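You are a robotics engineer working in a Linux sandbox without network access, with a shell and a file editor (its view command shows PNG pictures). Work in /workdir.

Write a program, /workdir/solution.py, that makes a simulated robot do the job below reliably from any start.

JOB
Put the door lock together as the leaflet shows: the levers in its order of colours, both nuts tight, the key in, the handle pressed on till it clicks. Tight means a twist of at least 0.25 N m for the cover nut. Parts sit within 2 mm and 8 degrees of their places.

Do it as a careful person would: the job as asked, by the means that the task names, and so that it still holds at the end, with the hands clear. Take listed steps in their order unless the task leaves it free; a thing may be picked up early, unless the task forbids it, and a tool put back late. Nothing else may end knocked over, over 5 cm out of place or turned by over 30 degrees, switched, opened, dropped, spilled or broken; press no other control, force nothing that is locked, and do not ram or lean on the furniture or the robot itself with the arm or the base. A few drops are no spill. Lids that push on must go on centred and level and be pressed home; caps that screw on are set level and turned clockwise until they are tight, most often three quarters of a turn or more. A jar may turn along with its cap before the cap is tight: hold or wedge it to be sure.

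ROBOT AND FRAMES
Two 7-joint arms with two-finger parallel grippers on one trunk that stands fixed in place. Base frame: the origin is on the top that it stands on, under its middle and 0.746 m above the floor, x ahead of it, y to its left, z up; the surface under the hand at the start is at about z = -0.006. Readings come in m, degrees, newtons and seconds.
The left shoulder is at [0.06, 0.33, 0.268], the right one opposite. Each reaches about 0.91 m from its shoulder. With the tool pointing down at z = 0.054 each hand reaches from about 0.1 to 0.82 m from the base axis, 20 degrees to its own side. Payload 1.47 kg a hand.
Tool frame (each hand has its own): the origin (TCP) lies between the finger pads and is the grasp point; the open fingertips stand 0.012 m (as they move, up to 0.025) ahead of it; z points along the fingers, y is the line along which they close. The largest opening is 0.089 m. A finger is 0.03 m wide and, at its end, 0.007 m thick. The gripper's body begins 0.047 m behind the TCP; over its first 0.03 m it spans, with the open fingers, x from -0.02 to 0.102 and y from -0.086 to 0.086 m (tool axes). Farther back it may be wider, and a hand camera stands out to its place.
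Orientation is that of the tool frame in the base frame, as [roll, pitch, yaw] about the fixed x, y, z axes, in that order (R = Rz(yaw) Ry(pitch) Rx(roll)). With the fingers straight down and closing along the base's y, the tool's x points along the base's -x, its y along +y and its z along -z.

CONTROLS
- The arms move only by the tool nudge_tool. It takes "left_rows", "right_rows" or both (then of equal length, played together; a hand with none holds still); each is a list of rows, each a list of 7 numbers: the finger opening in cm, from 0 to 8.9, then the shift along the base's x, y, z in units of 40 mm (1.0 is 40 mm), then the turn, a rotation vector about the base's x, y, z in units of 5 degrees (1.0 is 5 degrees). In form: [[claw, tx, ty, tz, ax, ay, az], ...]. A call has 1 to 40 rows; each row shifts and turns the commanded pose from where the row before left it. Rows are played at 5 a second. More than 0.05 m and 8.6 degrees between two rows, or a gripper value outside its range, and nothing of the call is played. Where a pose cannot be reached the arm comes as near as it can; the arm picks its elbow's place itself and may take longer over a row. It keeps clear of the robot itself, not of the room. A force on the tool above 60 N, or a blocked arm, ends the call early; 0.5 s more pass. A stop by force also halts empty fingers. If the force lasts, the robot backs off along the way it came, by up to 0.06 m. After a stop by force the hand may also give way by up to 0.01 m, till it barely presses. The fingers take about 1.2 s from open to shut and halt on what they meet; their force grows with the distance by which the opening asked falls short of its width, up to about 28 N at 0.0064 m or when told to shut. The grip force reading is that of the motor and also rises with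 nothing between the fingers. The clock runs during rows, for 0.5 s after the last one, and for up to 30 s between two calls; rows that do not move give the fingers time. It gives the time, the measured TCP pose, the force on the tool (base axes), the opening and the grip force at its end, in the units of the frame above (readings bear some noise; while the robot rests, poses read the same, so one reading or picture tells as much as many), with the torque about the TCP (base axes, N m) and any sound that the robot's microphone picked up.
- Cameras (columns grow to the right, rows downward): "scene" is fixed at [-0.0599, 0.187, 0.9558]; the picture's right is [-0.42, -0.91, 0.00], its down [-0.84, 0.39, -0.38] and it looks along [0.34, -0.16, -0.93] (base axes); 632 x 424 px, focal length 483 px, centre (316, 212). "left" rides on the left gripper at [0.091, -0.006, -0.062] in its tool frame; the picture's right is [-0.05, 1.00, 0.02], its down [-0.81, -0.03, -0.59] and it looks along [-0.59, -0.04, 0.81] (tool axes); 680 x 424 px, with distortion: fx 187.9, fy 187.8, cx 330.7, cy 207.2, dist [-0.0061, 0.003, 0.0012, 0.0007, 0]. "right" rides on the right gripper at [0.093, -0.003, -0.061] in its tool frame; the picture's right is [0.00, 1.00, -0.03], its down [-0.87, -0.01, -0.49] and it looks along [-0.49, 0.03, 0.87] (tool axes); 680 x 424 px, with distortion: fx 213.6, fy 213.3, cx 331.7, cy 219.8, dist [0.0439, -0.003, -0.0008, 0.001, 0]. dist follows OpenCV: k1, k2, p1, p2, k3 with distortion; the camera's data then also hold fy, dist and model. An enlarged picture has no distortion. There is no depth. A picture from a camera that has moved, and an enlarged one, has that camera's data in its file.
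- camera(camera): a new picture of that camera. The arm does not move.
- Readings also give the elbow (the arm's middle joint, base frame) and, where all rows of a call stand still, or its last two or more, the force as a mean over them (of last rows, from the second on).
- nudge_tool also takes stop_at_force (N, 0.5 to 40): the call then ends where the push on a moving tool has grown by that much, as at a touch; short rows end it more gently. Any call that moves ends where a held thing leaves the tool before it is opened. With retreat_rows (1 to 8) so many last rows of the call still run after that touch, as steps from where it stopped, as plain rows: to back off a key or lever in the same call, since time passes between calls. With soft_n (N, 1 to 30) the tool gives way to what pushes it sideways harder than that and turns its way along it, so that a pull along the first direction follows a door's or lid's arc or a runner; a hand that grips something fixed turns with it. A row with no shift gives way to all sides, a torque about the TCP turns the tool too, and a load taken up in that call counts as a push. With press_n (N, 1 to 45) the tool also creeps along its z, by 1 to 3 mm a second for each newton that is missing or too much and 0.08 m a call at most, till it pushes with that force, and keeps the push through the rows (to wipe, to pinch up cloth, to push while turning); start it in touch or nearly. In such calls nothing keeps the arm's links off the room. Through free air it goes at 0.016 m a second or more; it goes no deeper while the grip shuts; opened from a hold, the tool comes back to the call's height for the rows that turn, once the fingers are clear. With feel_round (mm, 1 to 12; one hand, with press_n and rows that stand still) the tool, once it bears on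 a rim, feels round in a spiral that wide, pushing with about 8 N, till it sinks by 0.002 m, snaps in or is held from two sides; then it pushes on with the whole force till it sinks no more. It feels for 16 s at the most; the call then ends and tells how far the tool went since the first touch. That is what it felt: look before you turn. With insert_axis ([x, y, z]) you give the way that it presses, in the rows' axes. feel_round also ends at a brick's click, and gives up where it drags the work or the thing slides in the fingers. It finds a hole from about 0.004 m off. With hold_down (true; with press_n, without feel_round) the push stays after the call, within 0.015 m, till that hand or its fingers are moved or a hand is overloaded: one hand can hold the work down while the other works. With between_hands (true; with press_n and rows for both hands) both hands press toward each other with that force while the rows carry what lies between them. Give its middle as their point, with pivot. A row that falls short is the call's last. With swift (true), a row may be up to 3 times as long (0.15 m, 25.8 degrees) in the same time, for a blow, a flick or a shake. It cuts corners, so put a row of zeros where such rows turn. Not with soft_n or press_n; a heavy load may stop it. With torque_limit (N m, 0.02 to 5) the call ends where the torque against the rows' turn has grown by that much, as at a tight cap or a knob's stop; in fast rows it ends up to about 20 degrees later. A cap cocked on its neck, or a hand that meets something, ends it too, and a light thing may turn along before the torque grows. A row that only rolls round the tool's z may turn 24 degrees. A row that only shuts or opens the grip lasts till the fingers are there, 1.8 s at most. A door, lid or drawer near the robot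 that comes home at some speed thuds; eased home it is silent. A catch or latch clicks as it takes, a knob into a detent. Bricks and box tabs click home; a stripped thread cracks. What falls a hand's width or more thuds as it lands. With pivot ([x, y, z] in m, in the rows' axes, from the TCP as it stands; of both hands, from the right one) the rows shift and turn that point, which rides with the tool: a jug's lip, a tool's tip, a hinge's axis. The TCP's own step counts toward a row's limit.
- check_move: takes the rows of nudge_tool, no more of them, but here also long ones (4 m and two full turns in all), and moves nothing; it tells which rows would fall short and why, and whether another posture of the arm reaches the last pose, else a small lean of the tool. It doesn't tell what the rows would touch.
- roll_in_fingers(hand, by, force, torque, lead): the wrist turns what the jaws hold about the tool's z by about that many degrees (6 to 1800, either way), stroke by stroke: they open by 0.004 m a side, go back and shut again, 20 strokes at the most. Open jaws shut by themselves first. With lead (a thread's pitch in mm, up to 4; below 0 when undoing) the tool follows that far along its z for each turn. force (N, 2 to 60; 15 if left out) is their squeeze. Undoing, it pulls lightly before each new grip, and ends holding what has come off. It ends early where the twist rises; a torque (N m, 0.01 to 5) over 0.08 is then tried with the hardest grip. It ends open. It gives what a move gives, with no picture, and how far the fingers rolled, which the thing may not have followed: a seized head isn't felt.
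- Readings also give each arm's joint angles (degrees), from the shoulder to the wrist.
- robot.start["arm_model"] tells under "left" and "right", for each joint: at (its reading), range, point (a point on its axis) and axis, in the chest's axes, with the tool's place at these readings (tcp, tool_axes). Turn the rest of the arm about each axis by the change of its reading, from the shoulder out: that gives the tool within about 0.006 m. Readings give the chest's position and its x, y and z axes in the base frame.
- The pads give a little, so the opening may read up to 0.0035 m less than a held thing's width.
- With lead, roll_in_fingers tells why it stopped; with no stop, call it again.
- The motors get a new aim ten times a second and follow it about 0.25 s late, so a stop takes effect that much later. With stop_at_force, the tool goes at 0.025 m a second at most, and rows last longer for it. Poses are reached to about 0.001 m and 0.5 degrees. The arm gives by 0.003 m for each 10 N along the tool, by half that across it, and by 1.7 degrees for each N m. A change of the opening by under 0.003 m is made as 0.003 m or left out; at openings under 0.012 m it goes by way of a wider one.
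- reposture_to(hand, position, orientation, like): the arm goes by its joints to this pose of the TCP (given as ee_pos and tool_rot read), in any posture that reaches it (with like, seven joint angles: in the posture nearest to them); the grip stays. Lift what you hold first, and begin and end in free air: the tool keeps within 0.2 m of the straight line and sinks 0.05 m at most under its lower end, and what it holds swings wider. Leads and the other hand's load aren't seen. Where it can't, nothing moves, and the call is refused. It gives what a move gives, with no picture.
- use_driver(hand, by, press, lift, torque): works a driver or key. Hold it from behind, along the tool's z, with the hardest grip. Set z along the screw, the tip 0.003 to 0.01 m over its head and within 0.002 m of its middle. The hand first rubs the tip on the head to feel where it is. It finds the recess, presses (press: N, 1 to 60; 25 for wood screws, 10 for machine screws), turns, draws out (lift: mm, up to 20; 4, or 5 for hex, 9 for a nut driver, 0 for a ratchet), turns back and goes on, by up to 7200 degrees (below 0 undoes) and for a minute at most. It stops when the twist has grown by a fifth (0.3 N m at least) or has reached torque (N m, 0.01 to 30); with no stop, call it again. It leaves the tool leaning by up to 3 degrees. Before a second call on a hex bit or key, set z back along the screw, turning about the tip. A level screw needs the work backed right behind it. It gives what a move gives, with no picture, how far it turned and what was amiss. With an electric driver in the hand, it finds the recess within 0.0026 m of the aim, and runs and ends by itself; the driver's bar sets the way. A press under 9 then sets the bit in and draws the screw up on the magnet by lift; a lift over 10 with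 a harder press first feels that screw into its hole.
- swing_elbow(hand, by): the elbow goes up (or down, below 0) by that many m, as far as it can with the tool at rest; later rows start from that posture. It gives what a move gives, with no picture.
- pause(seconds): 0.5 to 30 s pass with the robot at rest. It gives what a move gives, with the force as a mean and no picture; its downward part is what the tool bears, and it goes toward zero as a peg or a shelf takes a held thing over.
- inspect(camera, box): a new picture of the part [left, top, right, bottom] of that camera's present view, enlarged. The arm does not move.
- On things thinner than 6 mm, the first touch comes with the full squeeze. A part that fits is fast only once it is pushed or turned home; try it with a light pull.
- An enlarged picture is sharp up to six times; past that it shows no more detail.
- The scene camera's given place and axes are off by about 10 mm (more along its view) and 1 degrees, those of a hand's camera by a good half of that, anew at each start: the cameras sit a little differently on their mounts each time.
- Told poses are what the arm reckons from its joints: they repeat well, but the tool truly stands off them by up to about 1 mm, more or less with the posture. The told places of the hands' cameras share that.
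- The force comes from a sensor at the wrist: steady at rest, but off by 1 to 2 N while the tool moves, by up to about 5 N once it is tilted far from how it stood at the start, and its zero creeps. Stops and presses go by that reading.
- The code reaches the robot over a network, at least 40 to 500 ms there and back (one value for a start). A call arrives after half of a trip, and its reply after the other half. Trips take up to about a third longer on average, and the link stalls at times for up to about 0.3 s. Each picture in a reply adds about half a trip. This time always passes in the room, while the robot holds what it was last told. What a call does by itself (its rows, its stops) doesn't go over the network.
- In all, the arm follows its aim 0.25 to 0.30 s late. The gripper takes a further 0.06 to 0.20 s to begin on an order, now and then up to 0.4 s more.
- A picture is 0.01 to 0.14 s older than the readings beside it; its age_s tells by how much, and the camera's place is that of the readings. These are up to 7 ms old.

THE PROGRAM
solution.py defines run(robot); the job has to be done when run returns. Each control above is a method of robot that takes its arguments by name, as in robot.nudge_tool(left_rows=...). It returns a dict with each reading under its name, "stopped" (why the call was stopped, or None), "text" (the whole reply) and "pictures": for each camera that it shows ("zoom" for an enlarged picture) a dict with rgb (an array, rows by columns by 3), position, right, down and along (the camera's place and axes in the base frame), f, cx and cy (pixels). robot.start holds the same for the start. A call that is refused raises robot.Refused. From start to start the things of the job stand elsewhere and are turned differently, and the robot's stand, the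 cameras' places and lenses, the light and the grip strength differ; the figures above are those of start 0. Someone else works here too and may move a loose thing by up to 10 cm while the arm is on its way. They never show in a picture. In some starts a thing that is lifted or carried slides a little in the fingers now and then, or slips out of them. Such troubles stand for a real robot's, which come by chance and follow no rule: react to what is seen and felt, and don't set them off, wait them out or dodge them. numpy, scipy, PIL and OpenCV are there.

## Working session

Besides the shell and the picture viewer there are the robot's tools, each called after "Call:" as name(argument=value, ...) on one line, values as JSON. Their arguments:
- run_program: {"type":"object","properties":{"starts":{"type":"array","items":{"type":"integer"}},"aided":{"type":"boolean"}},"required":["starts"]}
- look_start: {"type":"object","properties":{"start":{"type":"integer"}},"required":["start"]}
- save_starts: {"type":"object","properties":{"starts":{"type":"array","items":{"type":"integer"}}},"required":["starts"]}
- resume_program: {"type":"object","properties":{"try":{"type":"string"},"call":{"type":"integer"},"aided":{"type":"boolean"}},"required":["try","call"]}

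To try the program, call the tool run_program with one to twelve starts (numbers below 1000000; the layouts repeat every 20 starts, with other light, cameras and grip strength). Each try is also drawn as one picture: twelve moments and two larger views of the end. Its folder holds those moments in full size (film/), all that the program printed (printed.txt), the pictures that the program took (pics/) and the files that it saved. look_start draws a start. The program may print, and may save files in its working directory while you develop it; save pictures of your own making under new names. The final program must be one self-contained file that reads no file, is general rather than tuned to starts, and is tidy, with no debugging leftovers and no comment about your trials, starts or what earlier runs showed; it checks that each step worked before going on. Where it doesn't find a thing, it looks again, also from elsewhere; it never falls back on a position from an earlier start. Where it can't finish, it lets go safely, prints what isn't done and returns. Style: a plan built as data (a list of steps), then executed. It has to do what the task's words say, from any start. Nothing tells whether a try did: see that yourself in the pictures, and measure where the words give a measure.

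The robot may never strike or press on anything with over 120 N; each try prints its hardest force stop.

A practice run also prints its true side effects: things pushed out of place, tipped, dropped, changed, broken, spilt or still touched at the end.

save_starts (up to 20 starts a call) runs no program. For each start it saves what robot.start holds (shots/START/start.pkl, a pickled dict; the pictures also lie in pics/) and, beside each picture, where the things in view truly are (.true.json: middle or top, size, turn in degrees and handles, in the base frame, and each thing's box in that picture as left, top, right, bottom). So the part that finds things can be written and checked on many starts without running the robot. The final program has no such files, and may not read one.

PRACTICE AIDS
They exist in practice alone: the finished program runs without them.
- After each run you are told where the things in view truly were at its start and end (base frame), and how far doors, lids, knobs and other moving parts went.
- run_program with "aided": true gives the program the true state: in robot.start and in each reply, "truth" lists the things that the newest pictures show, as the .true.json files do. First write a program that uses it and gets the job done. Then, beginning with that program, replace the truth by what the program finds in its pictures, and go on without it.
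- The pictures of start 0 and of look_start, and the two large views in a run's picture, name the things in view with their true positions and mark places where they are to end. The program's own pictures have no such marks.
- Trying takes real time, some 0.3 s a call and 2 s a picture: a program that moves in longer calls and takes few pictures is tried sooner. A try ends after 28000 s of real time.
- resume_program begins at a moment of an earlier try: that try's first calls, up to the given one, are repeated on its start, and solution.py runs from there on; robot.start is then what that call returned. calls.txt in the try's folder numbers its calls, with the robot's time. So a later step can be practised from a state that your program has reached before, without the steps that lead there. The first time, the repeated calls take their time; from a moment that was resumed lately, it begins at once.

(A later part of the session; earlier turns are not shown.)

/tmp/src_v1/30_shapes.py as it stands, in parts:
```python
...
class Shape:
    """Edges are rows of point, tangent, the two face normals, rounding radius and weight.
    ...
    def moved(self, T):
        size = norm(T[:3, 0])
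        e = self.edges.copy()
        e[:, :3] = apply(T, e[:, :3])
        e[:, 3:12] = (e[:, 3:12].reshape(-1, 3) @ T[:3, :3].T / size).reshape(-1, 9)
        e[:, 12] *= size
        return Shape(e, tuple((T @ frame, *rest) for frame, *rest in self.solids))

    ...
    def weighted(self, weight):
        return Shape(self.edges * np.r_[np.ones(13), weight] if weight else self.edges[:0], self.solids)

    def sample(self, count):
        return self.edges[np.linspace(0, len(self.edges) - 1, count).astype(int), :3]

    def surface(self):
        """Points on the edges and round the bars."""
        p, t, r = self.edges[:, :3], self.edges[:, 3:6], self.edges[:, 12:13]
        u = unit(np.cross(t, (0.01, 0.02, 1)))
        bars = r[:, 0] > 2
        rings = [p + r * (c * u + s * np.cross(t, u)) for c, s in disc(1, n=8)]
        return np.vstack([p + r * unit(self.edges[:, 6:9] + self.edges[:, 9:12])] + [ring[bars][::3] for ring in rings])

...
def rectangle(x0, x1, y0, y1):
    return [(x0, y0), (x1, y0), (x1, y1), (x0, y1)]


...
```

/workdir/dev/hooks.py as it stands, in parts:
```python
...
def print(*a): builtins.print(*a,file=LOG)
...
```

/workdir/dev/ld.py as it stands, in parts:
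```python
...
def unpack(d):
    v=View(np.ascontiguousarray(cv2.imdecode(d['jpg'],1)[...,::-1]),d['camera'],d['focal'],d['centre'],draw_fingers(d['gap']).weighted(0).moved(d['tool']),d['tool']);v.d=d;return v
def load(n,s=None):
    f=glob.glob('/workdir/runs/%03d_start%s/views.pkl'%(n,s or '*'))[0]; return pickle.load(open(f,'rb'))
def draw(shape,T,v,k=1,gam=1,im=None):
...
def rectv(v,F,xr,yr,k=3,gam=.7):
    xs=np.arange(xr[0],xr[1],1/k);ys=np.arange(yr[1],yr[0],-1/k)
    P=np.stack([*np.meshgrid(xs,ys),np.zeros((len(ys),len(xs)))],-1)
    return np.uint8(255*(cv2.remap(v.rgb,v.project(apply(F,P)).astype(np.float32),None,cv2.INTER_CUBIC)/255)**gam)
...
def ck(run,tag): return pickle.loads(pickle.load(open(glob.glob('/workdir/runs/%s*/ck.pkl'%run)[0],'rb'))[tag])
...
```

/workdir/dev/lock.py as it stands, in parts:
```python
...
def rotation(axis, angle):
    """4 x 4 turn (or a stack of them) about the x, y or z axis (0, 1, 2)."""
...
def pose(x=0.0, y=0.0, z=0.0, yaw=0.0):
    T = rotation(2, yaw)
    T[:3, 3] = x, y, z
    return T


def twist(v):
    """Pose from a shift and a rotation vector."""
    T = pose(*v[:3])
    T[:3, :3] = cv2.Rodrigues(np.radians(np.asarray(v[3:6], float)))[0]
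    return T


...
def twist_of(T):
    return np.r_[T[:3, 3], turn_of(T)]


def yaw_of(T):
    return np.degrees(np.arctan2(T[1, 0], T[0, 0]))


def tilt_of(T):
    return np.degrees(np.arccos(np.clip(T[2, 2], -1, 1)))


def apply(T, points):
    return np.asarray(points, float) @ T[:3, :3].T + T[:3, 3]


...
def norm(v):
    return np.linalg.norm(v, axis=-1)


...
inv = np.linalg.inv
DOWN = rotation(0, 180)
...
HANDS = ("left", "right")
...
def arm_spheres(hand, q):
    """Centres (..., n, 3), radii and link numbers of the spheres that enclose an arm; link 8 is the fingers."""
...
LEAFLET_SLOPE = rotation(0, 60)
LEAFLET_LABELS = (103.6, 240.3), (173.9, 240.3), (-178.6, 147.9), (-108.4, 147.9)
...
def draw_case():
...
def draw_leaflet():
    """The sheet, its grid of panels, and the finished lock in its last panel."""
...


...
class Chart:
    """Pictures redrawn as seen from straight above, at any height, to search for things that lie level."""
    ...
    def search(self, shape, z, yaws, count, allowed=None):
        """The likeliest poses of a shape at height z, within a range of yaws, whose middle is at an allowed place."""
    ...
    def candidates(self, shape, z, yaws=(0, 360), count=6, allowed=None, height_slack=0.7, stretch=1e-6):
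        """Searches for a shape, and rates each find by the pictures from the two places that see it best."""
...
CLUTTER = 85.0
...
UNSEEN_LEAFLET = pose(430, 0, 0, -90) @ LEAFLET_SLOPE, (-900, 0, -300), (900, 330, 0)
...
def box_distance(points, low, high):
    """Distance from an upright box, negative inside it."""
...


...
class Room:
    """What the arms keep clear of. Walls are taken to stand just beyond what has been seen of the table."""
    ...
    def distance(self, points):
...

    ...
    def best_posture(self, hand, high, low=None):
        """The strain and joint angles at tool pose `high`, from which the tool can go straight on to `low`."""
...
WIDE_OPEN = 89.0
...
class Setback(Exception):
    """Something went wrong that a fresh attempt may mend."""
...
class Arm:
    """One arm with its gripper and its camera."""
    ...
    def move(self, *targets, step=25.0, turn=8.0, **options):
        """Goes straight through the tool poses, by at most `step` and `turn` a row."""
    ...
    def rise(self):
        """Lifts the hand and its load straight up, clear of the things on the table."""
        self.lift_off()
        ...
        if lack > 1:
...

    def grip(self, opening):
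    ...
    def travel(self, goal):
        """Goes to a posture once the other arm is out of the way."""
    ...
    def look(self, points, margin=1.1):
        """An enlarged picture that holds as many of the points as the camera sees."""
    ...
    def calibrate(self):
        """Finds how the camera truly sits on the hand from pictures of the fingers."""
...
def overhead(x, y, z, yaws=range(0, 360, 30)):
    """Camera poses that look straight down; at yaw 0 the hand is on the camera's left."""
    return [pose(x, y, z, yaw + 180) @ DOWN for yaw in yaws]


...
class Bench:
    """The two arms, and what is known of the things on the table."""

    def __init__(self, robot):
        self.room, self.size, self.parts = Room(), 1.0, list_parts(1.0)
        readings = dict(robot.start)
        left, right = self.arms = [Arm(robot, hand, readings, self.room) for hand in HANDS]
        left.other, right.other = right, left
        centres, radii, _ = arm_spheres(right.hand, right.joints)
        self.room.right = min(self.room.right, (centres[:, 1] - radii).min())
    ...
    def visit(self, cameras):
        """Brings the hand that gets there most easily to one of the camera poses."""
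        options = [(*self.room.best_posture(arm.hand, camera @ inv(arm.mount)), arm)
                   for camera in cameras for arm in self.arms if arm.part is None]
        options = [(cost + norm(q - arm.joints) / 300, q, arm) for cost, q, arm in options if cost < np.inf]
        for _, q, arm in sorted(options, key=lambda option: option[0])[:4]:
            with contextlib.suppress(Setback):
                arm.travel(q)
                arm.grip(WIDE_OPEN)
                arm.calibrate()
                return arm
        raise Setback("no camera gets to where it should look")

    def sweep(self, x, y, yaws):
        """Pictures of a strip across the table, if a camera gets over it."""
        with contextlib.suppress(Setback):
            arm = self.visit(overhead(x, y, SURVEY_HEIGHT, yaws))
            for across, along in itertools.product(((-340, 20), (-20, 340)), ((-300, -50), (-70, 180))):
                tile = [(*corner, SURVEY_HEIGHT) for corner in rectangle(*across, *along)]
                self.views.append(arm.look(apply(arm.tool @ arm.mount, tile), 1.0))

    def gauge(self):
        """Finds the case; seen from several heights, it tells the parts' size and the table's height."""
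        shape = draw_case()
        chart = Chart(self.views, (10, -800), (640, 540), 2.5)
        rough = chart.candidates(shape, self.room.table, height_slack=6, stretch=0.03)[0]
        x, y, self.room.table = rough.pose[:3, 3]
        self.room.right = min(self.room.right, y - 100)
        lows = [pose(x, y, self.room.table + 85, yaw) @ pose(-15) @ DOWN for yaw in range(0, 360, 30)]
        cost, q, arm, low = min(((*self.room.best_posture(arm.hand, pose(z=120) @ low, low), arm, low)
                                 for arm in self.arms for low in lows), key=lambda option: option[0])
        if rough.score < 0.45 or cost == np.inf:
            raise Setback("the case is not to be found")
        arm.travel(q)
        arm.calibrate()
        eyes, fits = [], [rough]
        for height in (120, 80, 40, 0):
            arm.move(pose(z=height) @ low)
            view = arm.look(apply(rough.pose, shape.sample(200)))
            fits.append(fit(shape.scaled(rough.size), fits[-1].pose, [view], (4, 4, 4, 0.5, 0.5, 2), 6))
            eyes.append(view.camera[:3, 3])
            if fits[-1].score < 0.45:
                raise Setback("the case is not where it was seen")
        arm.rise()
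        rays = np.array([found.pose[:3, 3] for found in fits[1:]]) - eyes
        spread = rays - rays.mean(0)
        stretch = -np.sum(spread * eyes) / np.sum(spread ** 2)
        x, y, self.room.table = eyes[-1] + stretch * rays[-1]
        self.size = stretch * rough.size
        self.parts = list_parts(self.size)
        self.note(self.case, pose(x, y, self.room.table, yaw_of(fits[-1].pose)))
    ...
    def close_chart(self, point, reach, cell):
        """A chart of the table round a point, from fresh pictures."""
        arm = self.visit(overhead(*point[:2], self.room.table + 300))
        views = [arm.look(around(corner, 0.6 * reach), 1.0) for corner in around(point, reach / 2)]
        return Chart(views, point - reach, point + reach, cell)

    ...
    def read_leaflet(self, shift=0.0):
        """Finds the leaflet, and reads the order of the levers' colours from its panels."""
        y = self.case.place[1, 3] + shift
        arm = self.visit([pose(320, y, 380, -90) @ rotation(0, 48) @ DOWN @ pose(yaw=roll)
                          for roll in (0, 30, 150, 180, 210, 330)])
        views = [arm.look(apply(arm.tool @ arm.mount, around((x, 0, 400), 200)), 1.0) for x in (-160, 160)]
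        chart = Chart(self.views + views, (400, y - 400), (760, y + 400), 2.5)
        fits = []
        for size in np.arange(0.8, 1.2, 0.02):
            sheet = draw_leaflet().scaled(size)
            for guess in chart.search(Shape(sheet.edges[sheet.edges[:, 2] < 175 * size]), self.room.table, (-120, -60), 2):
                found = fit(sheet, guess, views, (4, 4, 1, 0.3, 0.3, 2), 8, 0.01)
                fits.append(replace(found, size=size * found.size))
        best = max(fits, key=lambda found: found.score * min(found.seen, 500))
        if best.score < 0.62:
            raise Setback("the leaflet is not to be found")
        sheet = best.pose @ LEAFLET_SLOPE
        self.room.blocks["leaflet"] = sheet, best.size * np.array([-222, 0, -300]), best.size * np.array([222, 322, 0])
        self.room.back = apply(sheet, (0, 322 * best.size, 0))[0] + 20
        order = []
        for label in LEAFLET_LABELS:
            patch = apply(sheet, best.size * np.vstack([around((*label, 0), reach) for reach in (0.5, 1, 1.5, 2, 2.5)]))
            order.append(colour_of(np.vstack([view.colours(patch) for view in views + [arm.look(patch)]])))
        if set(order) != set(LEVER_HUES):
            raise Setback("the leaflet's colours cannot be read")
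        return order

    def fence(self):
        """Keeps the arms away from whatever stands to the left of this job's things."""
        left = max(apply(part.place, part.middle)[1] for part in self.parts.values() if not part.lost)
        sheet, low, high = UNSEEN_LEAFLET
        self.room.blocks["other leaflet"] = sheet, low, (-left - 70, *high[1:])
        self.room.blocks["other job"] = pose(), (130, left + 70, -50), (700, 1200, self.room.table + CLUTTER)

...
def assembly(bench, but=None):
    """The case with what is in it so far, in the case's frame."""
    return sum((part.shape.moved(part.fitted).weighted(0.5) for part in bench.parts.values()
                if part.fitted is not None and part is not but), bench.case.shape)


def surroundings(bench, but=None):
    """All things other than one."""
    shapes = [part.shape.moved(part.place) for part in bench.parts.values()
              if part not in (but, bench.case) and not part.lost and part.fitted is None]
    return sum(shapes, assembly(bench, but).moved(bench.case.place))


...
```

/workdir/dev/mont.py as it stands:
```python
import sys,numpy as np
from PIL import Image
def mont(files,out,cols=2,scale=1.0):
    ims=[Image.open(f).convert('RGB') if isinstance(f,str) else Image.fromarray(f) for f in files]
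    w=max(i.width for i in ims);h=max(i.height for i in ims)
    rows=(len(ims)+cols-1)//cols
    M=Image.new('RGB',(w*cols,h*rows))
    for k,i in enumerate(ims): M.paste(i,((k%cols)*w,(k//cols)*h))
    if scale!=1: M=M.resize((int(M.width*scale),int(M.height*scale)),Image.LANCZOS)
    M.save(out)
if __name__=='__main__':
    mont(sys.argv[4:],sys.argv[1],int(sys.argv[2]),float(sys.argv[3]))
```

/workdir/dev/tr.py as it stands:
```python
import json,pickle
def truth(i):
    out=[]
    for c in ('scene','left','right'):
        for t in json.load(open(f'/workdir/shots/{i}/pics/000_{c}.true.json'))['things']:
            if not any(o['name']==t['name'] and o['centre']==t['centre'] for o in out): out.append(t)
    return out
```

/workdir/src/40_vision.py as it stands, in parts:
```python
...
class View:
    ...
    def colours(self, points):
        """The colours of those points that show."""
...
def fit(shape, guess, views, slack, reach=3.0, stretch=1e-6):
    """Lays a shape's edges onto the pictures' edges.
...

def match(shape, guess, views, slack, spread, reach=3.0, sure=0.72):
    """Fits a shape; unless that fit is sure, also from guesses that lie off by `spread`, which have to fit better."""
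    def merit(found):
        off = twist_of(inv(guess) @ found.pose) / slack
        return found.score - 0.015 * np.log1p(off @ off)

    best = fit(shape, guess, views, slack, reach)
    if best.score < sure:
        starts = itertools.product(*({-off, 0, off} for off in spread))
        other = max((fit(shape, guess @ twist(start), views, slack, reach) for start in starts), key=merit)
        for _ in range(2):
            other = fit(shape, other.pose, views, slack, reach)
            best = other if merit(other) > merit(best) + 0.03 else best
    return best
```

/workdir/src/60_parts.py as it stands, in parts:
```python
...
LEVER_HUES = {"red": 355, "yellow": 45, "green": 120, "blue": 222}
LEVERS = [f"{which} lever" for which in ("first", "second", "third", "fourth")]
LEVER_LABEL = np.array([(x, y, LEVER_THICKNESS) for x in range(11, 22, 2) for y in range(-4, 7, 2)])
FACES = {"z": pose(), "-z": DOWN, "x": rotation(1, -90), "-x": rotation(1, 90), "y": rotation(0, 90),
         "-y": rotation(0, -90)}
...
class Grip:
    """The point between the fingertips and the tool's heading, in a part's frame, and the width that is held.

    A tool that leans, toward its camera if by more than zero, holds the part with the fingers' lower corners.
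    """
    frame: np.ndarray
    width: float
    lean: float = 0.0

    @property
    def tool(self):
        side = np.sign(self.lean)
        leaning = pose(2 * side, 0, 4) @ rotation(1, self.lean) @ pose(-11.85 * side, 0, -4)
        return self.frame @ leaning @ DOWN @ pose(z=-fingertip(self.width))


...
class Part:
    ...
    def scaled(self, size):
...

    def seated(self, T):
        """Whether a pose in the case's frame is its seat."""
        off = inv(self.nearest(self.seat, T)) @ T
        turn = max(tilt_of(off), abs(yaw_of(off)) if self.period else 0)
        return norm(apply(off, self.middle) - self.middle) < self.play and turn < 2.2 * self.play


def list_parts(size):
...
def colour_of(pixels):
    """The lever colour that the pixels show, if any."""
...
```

View /workdir/dev/a.png

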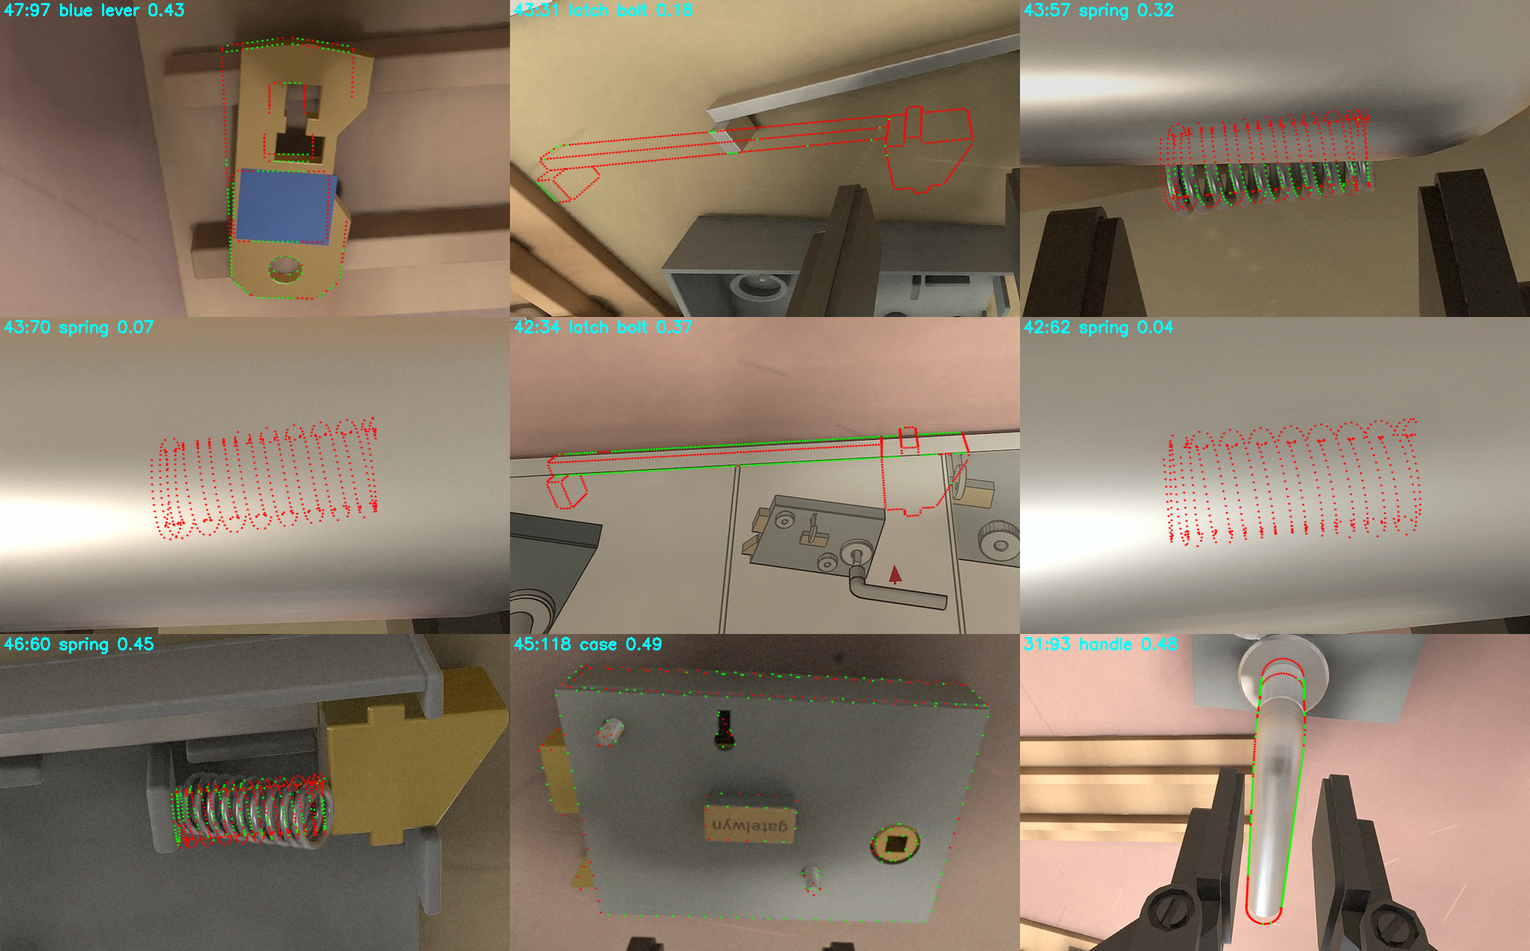

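```bash
cd /workdir && python3 - <<'E'
f='src/40_vision.py';s=open(f).read();s=s[:s.index('def match(')]+'''def match(shape, guess, views, slack, spread, frame=None, reach=4.0, sure=0.72):
    """Fits a shape; unless that fit is sure, also from guesses that lie off by `spread`, which have to fit better.

    Slack and spread go by the axes of `frame`, or else by the base's axes through the shape's middle.
    """
    def merit(found):
        off = twist_of(inv(frame) @ found.pose) / slack
        return found.score - 0.015 * np.log1p(off @ off)

    frame = pose(*apply(guess, shape.middle)) if frame is None else frame
    shape = shape.moved(inv(frame) @ guess)
    best = fit(shape, frame, views, slack, reach)
    if best.score < sure:
        starts = itertools.product(*({-off, 0, off} for off in spread))
        other = max((fit(shape, frame @ twist(start), views, slack, reach) for start in starts), key=merit)
        for _ in range(2):
            other = fit(shape, other.pose, views, slack, reach)
            best = other if merit(other) > merit(best) + 0.03 else best
    return replace(best, pose=best.pose @ inv(frame) @ guess)
'''
open(f,'w').write(s)
def sub(f,a,b):
    s=open(f).read(); assert s.count(a)==1,(f,a,s.count(a)); open(f,'w').write(s.replace(a,b))
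sub('src/30_shapes.py','''    def sample(self, count):''','''    @property
    def middle(self):
        return (self.edges[:, :3].min(0) + self.edges[:, :3].max(0)) / 2

    def sample(self, count):''')
sub('src/60_parts.py','''    @property
    def middle(self):
        points = self.shape.edges[:, :3]
        return (points.min(0) + points.max(0)) / 2

''','')
sub('src/60_parts.py','norm(apply(off, self.middle) - self.middle)','norm(apply(off, self.shape.middle) - self.shape.middle)')
E
cat > src/65_bench.py <<'E'
# ---------------------------------------------------------------- finding things on the bench

SURVEY_X, SURVEY_HEIGHT = 330.0, 400.0
GLIMPSED, FOUND, CONFIRMED = 0.3, 0.42, 0.5
LEDGES = 0, 8, 16, 24, 32


class Defeat(Exception):
    """The job cannot be finished."""


def overhead(x, y, z, yaws=range(0, 360, 30)):
    """Camera poses that look straight down; at yaw 0 the hand is on the camera's left."""
    return [pose(x, y, z, yaw + 180) @ DOWN for yaw in yaws]


def around(point, reach):
    return np.array([(*corner, 0) for corner in rectangle(-reach, reach, -reach, reach)]) + point


class Bench:
    """The two arms, and what is known of the things on the table."""

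    def __init__(self, robot):
        self.room, self.size, self.parts, self.views = Room(), 1.0, list_parts(1.0), []
        readings = dict(robot.start)
        left, right = self.arms = [Arm(robot, hand, readings, self.room) for hand in HANDS]
        left.other, right.other = right, left
        centres, radii, _ = arm_spheres(right.hand, right.joints)
        self.room.right = min(self.room.right, (centres[:, 1] - radii).min())

    @property
    def case(self):
        return self.parts["case"]

    @property
    def stand(self):
        return self.parts["stand"]

    @property
    def loose(self):
        return [part for part in self.parts.values() if not part.lost and part.fitted is None]

    def assembly(self, but=None):
        """The case with what is in it so far, in the case's frame."""
        return sum((part.shape.moved(part.fitted).weighted(0.5) for part in self.parts.values()
                    if part.fitted is not None and part is not but), self.case.shape)

    def surroundings(self, but=None):
        """All things other than one."""
        shapes = [part.shape.moved(part.place) for part in self.loose if part not in (but, self.case)]
        return sum(shapes, self.assembly(but).moved(self.case.place))

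    def look_of(self, part):
        return self.assembly() if part is self.case else part.shape

    def berth(self, part):
        return self.stand.place @ pose(*part.berth[:2], part.rest)

    def berthed(self, part):
        """Whether a part waits in its place on the stand."""
        if not part.berth or part.place is None or self.stand.place is None:
            return False
        off = inv(self.berth(part)) @ part.place
        return norm(off[:2, 3]) < part.berth[2] + 3 and abs(off[2, 3]) < 6 and tilt_of(off) < 15

    def note(self, part, place):
        if part is self.stand:
            for other in list(filter(self.berthed, self.parts.values())):
                other.place = place @ inv(part.place) @ other.place
        part.place, part.lost = place, False

    def visit(self, cameras):
        """Brings the hand that gets there most easily to one of the camera poses."""
        options = [(*self.room.best_posture(arm.hand, camera @ inv(arm.mount)), arm)
                   for camera in cameras for arm in self.arms if arm.part is None]
        options = [(cost + norm(q - arm.joints) / 300, q, arm) for cost, q, arm in options if cost < np.inf]
        for _, q, arm in sorted(options, key=lambda option: option[0])[:4]:
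            with contextlib.suppress(Setback):
                arm.travel(q)
                arm.grip(WIDE_OPEN)
                arm.calibrate()
                return arm
        raise Setback("no camera gets to where it should look")

    def hover(self, point, height):
        """Brings a camera over a point, or else part of the way there from the case."""
        for x, y in np.linspace(point[:2], self.case.place[:2, 3], 5)[:3]:
            with contextlib.suppress(Setback):
                return self.visit(overhead(x, y, self.room.table + height))
        raise Setback("no camera gets to where it should look")

    def sweep(self, x, y, yaws):
        """Pictures of a strip across the table, if a camera gets over it."""
        with contextlib.suppress(Setback):
            arm = self.visit(overhead(x, y, SURVEY_HEIGHT, yaws))
            for across, along in itertools.product(((-340, 20), (-20, 340)), ((-300, -50), (-70, 180))):
                tile = [(*corner, SURVEY_HEIGHT) for corner in rectangle(*across, *along)]
                self.views.append(arm.look(apply(arm.tool @ arm.mount, tile), 1.0))

    def close_chart(self, point, reach, cell):
        """A chart of the table round a point, from fresh pictures."""
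        point = np.r_[point[:2], self.room.table + 20]
        arm = self.hover(point, 300)
        views = [arm.look(around(corner, 0.6 * reach), 1.0) for corner in around(point, reach / 2)]
        return Chart(views, point - reach, point + reach, cell)

    def may_lie(self, part, points):
        """Which points a part may lie at: not on its twin, nor on other things unless it has been handled."""
        sheet, *corners = self.room.blocks["leaflet"]
        free = (self.room.distance(points) > -60) & (box_distance(apply(inv(sheet), points), *corners) > 3)
        for other in self.parts.values():
            twin = not part.colour and np.array_equal(other.shape.edges, part.shape.edges)
            if other is not part and not other.lost and (twin or other.fitted is None and not part.handled):
                place = other.place if other.fitted is None else self.case.place @ other.fitted
                edges = other.shape.edges[:, :2]
                free &= box_distance(apply(inv(place), points)[..., :2], edges.min(0), edges.max(0)) > 2
        return free

    def sightings(self, part, chart):
        """What looks like a part on a chart, the likeliest first. One that was handled may have fallen anyhow."""
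        table, found = self.room.table, []
        if part.berth and not self.stand.lost:
            berth = self.berth(part)
            found += chart.candidates(part.shape, berth[2, 3], yaw_of(berth) + np.array([-45, 45]), 8,
                                      lambda points: norm(points - berth[:3, 3]) < part.berth[2])
        rests = [(pose(), height) for height in {0, part.rest} if not part.berth]
        if part.handled:
            rests = [(FACES[face], ledge - apply(FACES[face], part.shape.surface())[:, 2].min())
                     for face, ledge in itertools.product(part.faces.split(), LEDGES)]
        for face, height in rests:
            yaws = 0, 360 if tilt_of(face) else part.period
            found += [replace(f, pose=f.pose @ face) for f in chart.candidates(
                self.look_of(part).moved(face), table + height, yaws, 6, lambda points: self.may_lie(part, points))]
        return sorted((f for f in found if f.score > GLIMPSED and part.colour_fits(f.pose, chart.views)),
                      key=lambda f: -f.score)

    def find(self, part, chart):
        for found in self.sightings(part, chart)[:1]:
            if found.score > FOUND:
                self.note(part, found.pose)

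    def confirm(self, part, guess):
        """Measures a part from two places close over it; tells whether it is there."""
        shape = self.look_of(part)
        arm = self.hover(apply(guess, shape.middle), 235)
        views = []
        for tool in [arm.aim @ pose(y=side) for side in (-30, 30)]:
            arm.move(tool)
            views.append(arm.look(apply(guess, shape.sample(200)), 1.3))
        lean, tip = (6, 14) if part.handled else (part.wobble, 0)
        found = match(shape, guess, views, (3, 3, 4, lean, lean, 4), (0, 0, 7, tip, tip, 0))
        if found.score > CONFIRMED and part.colour_fits(found.pose, views):
            self.note(part, found.pose)
        return not part.lost

    def seek(self, part):
        """Looks for a lost part, first round where it was last and then all over the bench."""
        last = apply(self.case.place if part.place is None else part.place, part.shape.middle)[:2]
        spots = [(x, self.case.place[1, 3] + y) for x in (190, 440) for y in (-400, -130, 130, 400)]
        tried = []
        for spot in [last, *sorted(spots, key=lambda spot: norm(spot - last))]:
            with contextlib.suppress(Setback):
                limit = len(tried) + 3
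                for found in self.sightings(part, self.close_chart(spot, 180, 1.0)):
                    points = apply(found.pose, part.shape.sample(10))
                    if len(tried) < limit and all(norm(points - other).max() > 10 for other in tried):
                        tried.append(points)
                        if self.confirm(part, found.pose):
                            self.fence()
                            return
            part.handled = bool(part.grips)
        raise Defeat(f"the {part.name} is nowhere to be found")

    def fence(self):
        """Keeps the arms from whatever stands to the left of this job's things, and from the wall to their right."""
        left = max(apply(part.place, part.shape.middle)[1] for part in self.parts.values() if not part.lost)
        sheet, low, high = UNSEEN_LEAFLET
        self.room.blocks["other leaflet"] = sheet, low, (-left - 70, *high[1:])
        self.room.blocks["other job"] = pose(), (130, left + 70, -50), (700, 1200, self.room.table + CLUTTER)


def find_case(bench):
    """Finds the case; seen from several heights, it tells the parts' size and the table's height."""
    room, shape = bench.room, draw_case()
    shift = len(bench.views)
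    for y, yaw in ((250, 180), (20, 0), (-190, 0)):
        bench.sweep(SURVEY_X - shift, y - 2 * shift, [yaw])
    chart = Chart(bench.views, (10, -800), (640, 540), 2.5)
    rough = chart.candidates(shape, room.table, height_slack=6, stretch=0.03)[0]
    if rough.score < FOUND:
        raise Setback("the case is not to be found")
    x, y, room.table = rough.pose[:3, 3]
    room.right = min(room.right, y - 100)
    lows = [pose(x, y, room.table + 85, yaw) @ pose(-15) @ DOWN for yaw in range(0, 360, 30)]
    cost, q, arm, low = min(((*room.best_posture(arm.hand, pose(z=120) @ low, low), arm, low)
                             for arm in bench.arms for low in lows), key=lambda option: option[0])
    if cost == np.inf:
        raise Setback("the case is out of reach")
    arm.travel(q)
    arm.calibrate()
    found, eyes, rays = rough, [], []
    for height in (120, 80, 40, 0):
        arm.move(pose(z=height) @ low)
        view = arm.look(apply(rough.pose, shape.sample(200)))
        for reach in (8, 5, 3):
            found = fit(shape.scaled(rough.size), found.pose, [view], (4, 4, 4, 0.5, 0.5, 2), reach)
        if found.score < CONFIRMED:
            raise Setback("the case is not where it was seen")
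        eyes.append(view.camera[:3, 3])
        rays.append(found.pose[:3, 3] - eyes[-1])
    spread = rays - np.mean(rays, axis=0)
    stretch = -np.sum(spread * eyes) / np.sum(spread ** 2)
    if (eyes + stretch * np.array(rays)).std(0).max() > 1.5:
        raise Setback("the case moved while it was measured")
    x, y, room.table = eyes[-1] + stretch * rays[-1]
    bench.size = stretch * rough.size
    bench.parts = list_parts(bench.size)
    bench.note(bench.case, pose(x, y, room.table, yaw_of(found.pose)))
    arm.rise()
    if y < -100:
        bench.sweep(SURVEY_X, room.right + 60, [0])


def find_leaflet(bench, y):
    """Looks for the leaflet from in front of it; gives the arm that looks, and the sheet's pose and size."""
    arm = bench.visit([pose(320, y, 380, -90) @ rotation(0, 48) @ DOWN @ pose(yaw=roll)
                       for roll in (0, 30, 150, 180, 210, 330)])
    views = [arm.look(apply(arm.tool @ arm.mount, around((x, 0, 400), 200)), 1.0) for x in (-160, 160)]
    chart, room, fits = Chart(bench.views + views, (400, y - 400), (760, y + 400), 2.5), bench.room, []
    for size in np.arange(0.8, 1.2, 0.02):
        sheet = draw_leaflet().scaled(size)
        for guess in chart.search(Shape(sheet.edges[sheet.edges[:, 2] < 175 * size]), room.table, (-120, -60), 2):
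            found = fit(sheet, guess, views, (4, 4, 1, 0.3, 0.3, 2), 8, 0.01)
            fits.append(replace(found, size=size * found.size))
    best = max(fits, key=lambda found: found.score * min(found.seen, 500))
    if best.score < 0.62:
        raise Setback("the leaflet is not to be found")
    sheet = best.pose @ LEAFLET_SLOPE
    room.blocks["leaflet"] = sheet, best.size * np.array([-222, 0, -300]), best.size * np.array([222, 322, 0])
    room.back = apply(sheet, (0, 322 * best.size, 0))[0] + 20
    return arm, sheet, best.size


def read_leaflet(bench):
    """Reads the order of the levers' colours from the leaflet's panels, from as many places as it takes."""
    order = [None] * len(LEVERS)
    for shift in (0, 60, -60, 150, -150):
        with contextlib.suppress(Setback):
            arm, sheet, size = find_leaflet(bench, bench.case.place[1, 3] + shift)
            for k, label in enumerate(LEAFLET_LABELS):
                patch = apply(sheet, size * np.vstack([around((*label, 0), reach) for reach in (0.5, 1, 1.5, 2, 2.5)]))
                order[k] = colour_of(arm.look(patch).colours(patch)) or order[k]
            if set(order) == set(LEVER_HUES):
                for name, colour in zip(LEVERS, order):
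                    bench.parts[name].colour = colour
                return
    raise Defeat("the leaflet's colours cannot be read")


def find_parts(bench):
    y = bench.case.place[1, 3]
    chart = Chart(bench.views, (10, y - 520), (640, y + 520))
    for part in bench.parts.values():
        if part.lost and not part.berth:
            bench.find(part, chart)
    bench.fence()
    bench.room.right = min(bench.room.right, bench.surroundings().edges[:, 1].min() - 130)
    if bench.stand.lost:
        bench.seek(bench.stand)
    chart = bench.close_chart(apply(bench.stand.place, (0, 10, 0)), 125, 0.7)
    for part in bench.parts.values():
        if part is bench.stand or part.berth:
            bench.find(part, chart)
        if part.lost:
            bench.seek(part)
E
python3 - <<'E'
f='/workdir/src/60_parts.py';s=open(f).read()
s=s.replace('''    def seated(self, T):''','''    def colour_fits(self, T, views):
        """Whether its label, if it has one, shows the right colour at this pose."""
        label = apply(T, LEVER_LABEL)
        return self.colour in (None, colour_of(max(views, key=lambda view: view.merit(label).sum()).colours(label)))

    def seated(self, T):''')
open(f,'w').write(s)
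E
cd dev; cat > t11.py <<'E'
from ld import *
for r in sorted(glob.glob('/workdir/runs/0[23]*/ck.pkl')):
    C=pickle.load(open(r,'rb'))
    if 'set_in latch bolt' not in C: continue
    b=pickle.loads(C['set_in latch bolt'])['bench'];S=inv(b.parts['stand'].place)
    print(r.split('/')[3],*['%s %s'%(n,(twist_of(S@b.parts[n].place)[[0,1,5]]/[b.size,b.size,1]).round()) for n in('handle','spring','key','spindle') if b.parts[n].place is not None])
E
python3 t11.py
```

```text
028_start40 handle [44. 39.  3.] spring [ 59. -17.  -3.] key [-14. -18.  -9.] spindle [-67. -18. -12.]
028_start41 handle [54. 42. -5.] spring [38.  2. -1.] key [-15. -19.  -5.] spindle [-68. -18. -12.]
028_start42 handle [64. 37.  0.] spring [ 50. -19.  -3.] key [-15. -19.  -0.] spindle [-69. -18.  -1.]
028_start43 handle [ 67.   9. -13.] spring [ 45. -35.  -8.] key [-15. -18.  -0.] spindle [-68. -18. -12.]
031_start44 handle [69. 35.  0.] spring [ 33. -34.  -5.] key [-14. -19.  -0.] spindle [-67. -18.  -1.]
031_start45 handle [41. 46. -3.] spring [45.  1. 12.] key [-15. -16.   0.] spindle [-68. -17.  20.]
031_start46 handle [ 78.  11. -14.] spring [ 39. -35.  -8.] key [-14. -18.  -1.] spindle [-67. -17.  12.]
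031_start47 handle [ 83.  21. -13.] spring [ 49. -19.  -5.] key [-14. -18.  -1.] spindle [-67. -18. -12.]
031_start60 handle [44. 38.  3.] spring [ 61. -18.   1.] key [-14. -19.  -9.] spindle [-67. -18. -12.]
```

```bash
cd /workdir/dev && export OMP_NUM_THREADS=1 && cat > t11.py <<'E'
from ld import *
ims=[]
for r in sorted(glob.glob('/workdir/runs/0[23]*/ck.pkl')):
    C=pickle.load(open(r,'rb'))
    if 'set_in latch bolt' not in C: continue
    b=pickle.loads(C['set_in latch bolt'])['bench'];S=b.parts['stand'].place
    D=pickle.load(open(r.replace('ck.pkl','views.pkl'),'rb'));V=[unpack(d) for d in [d for d in D['views'] if d['tag']==''][-4:]]
    F=S@pose(z=20.7);im=np.max([rectv(v,F,(-115,115),(-70,80),2.2) for v in V],axis=0)
    for p in b.parts['stand'].shape.edges[::3]:
        if 19<p[2]<25: cv2.circle(im,(int((p[0]+115)*2.2),int((80-p[1])*2.2)),0,(0,255,0))
    cv2.putText(im,r.split('/')[3],(4,20),0,.6,(0,255,255),2);ims.append(im)
mont(ims,'a.png',3,1)
E
python3 t11.py
```

```text
(no output)
```

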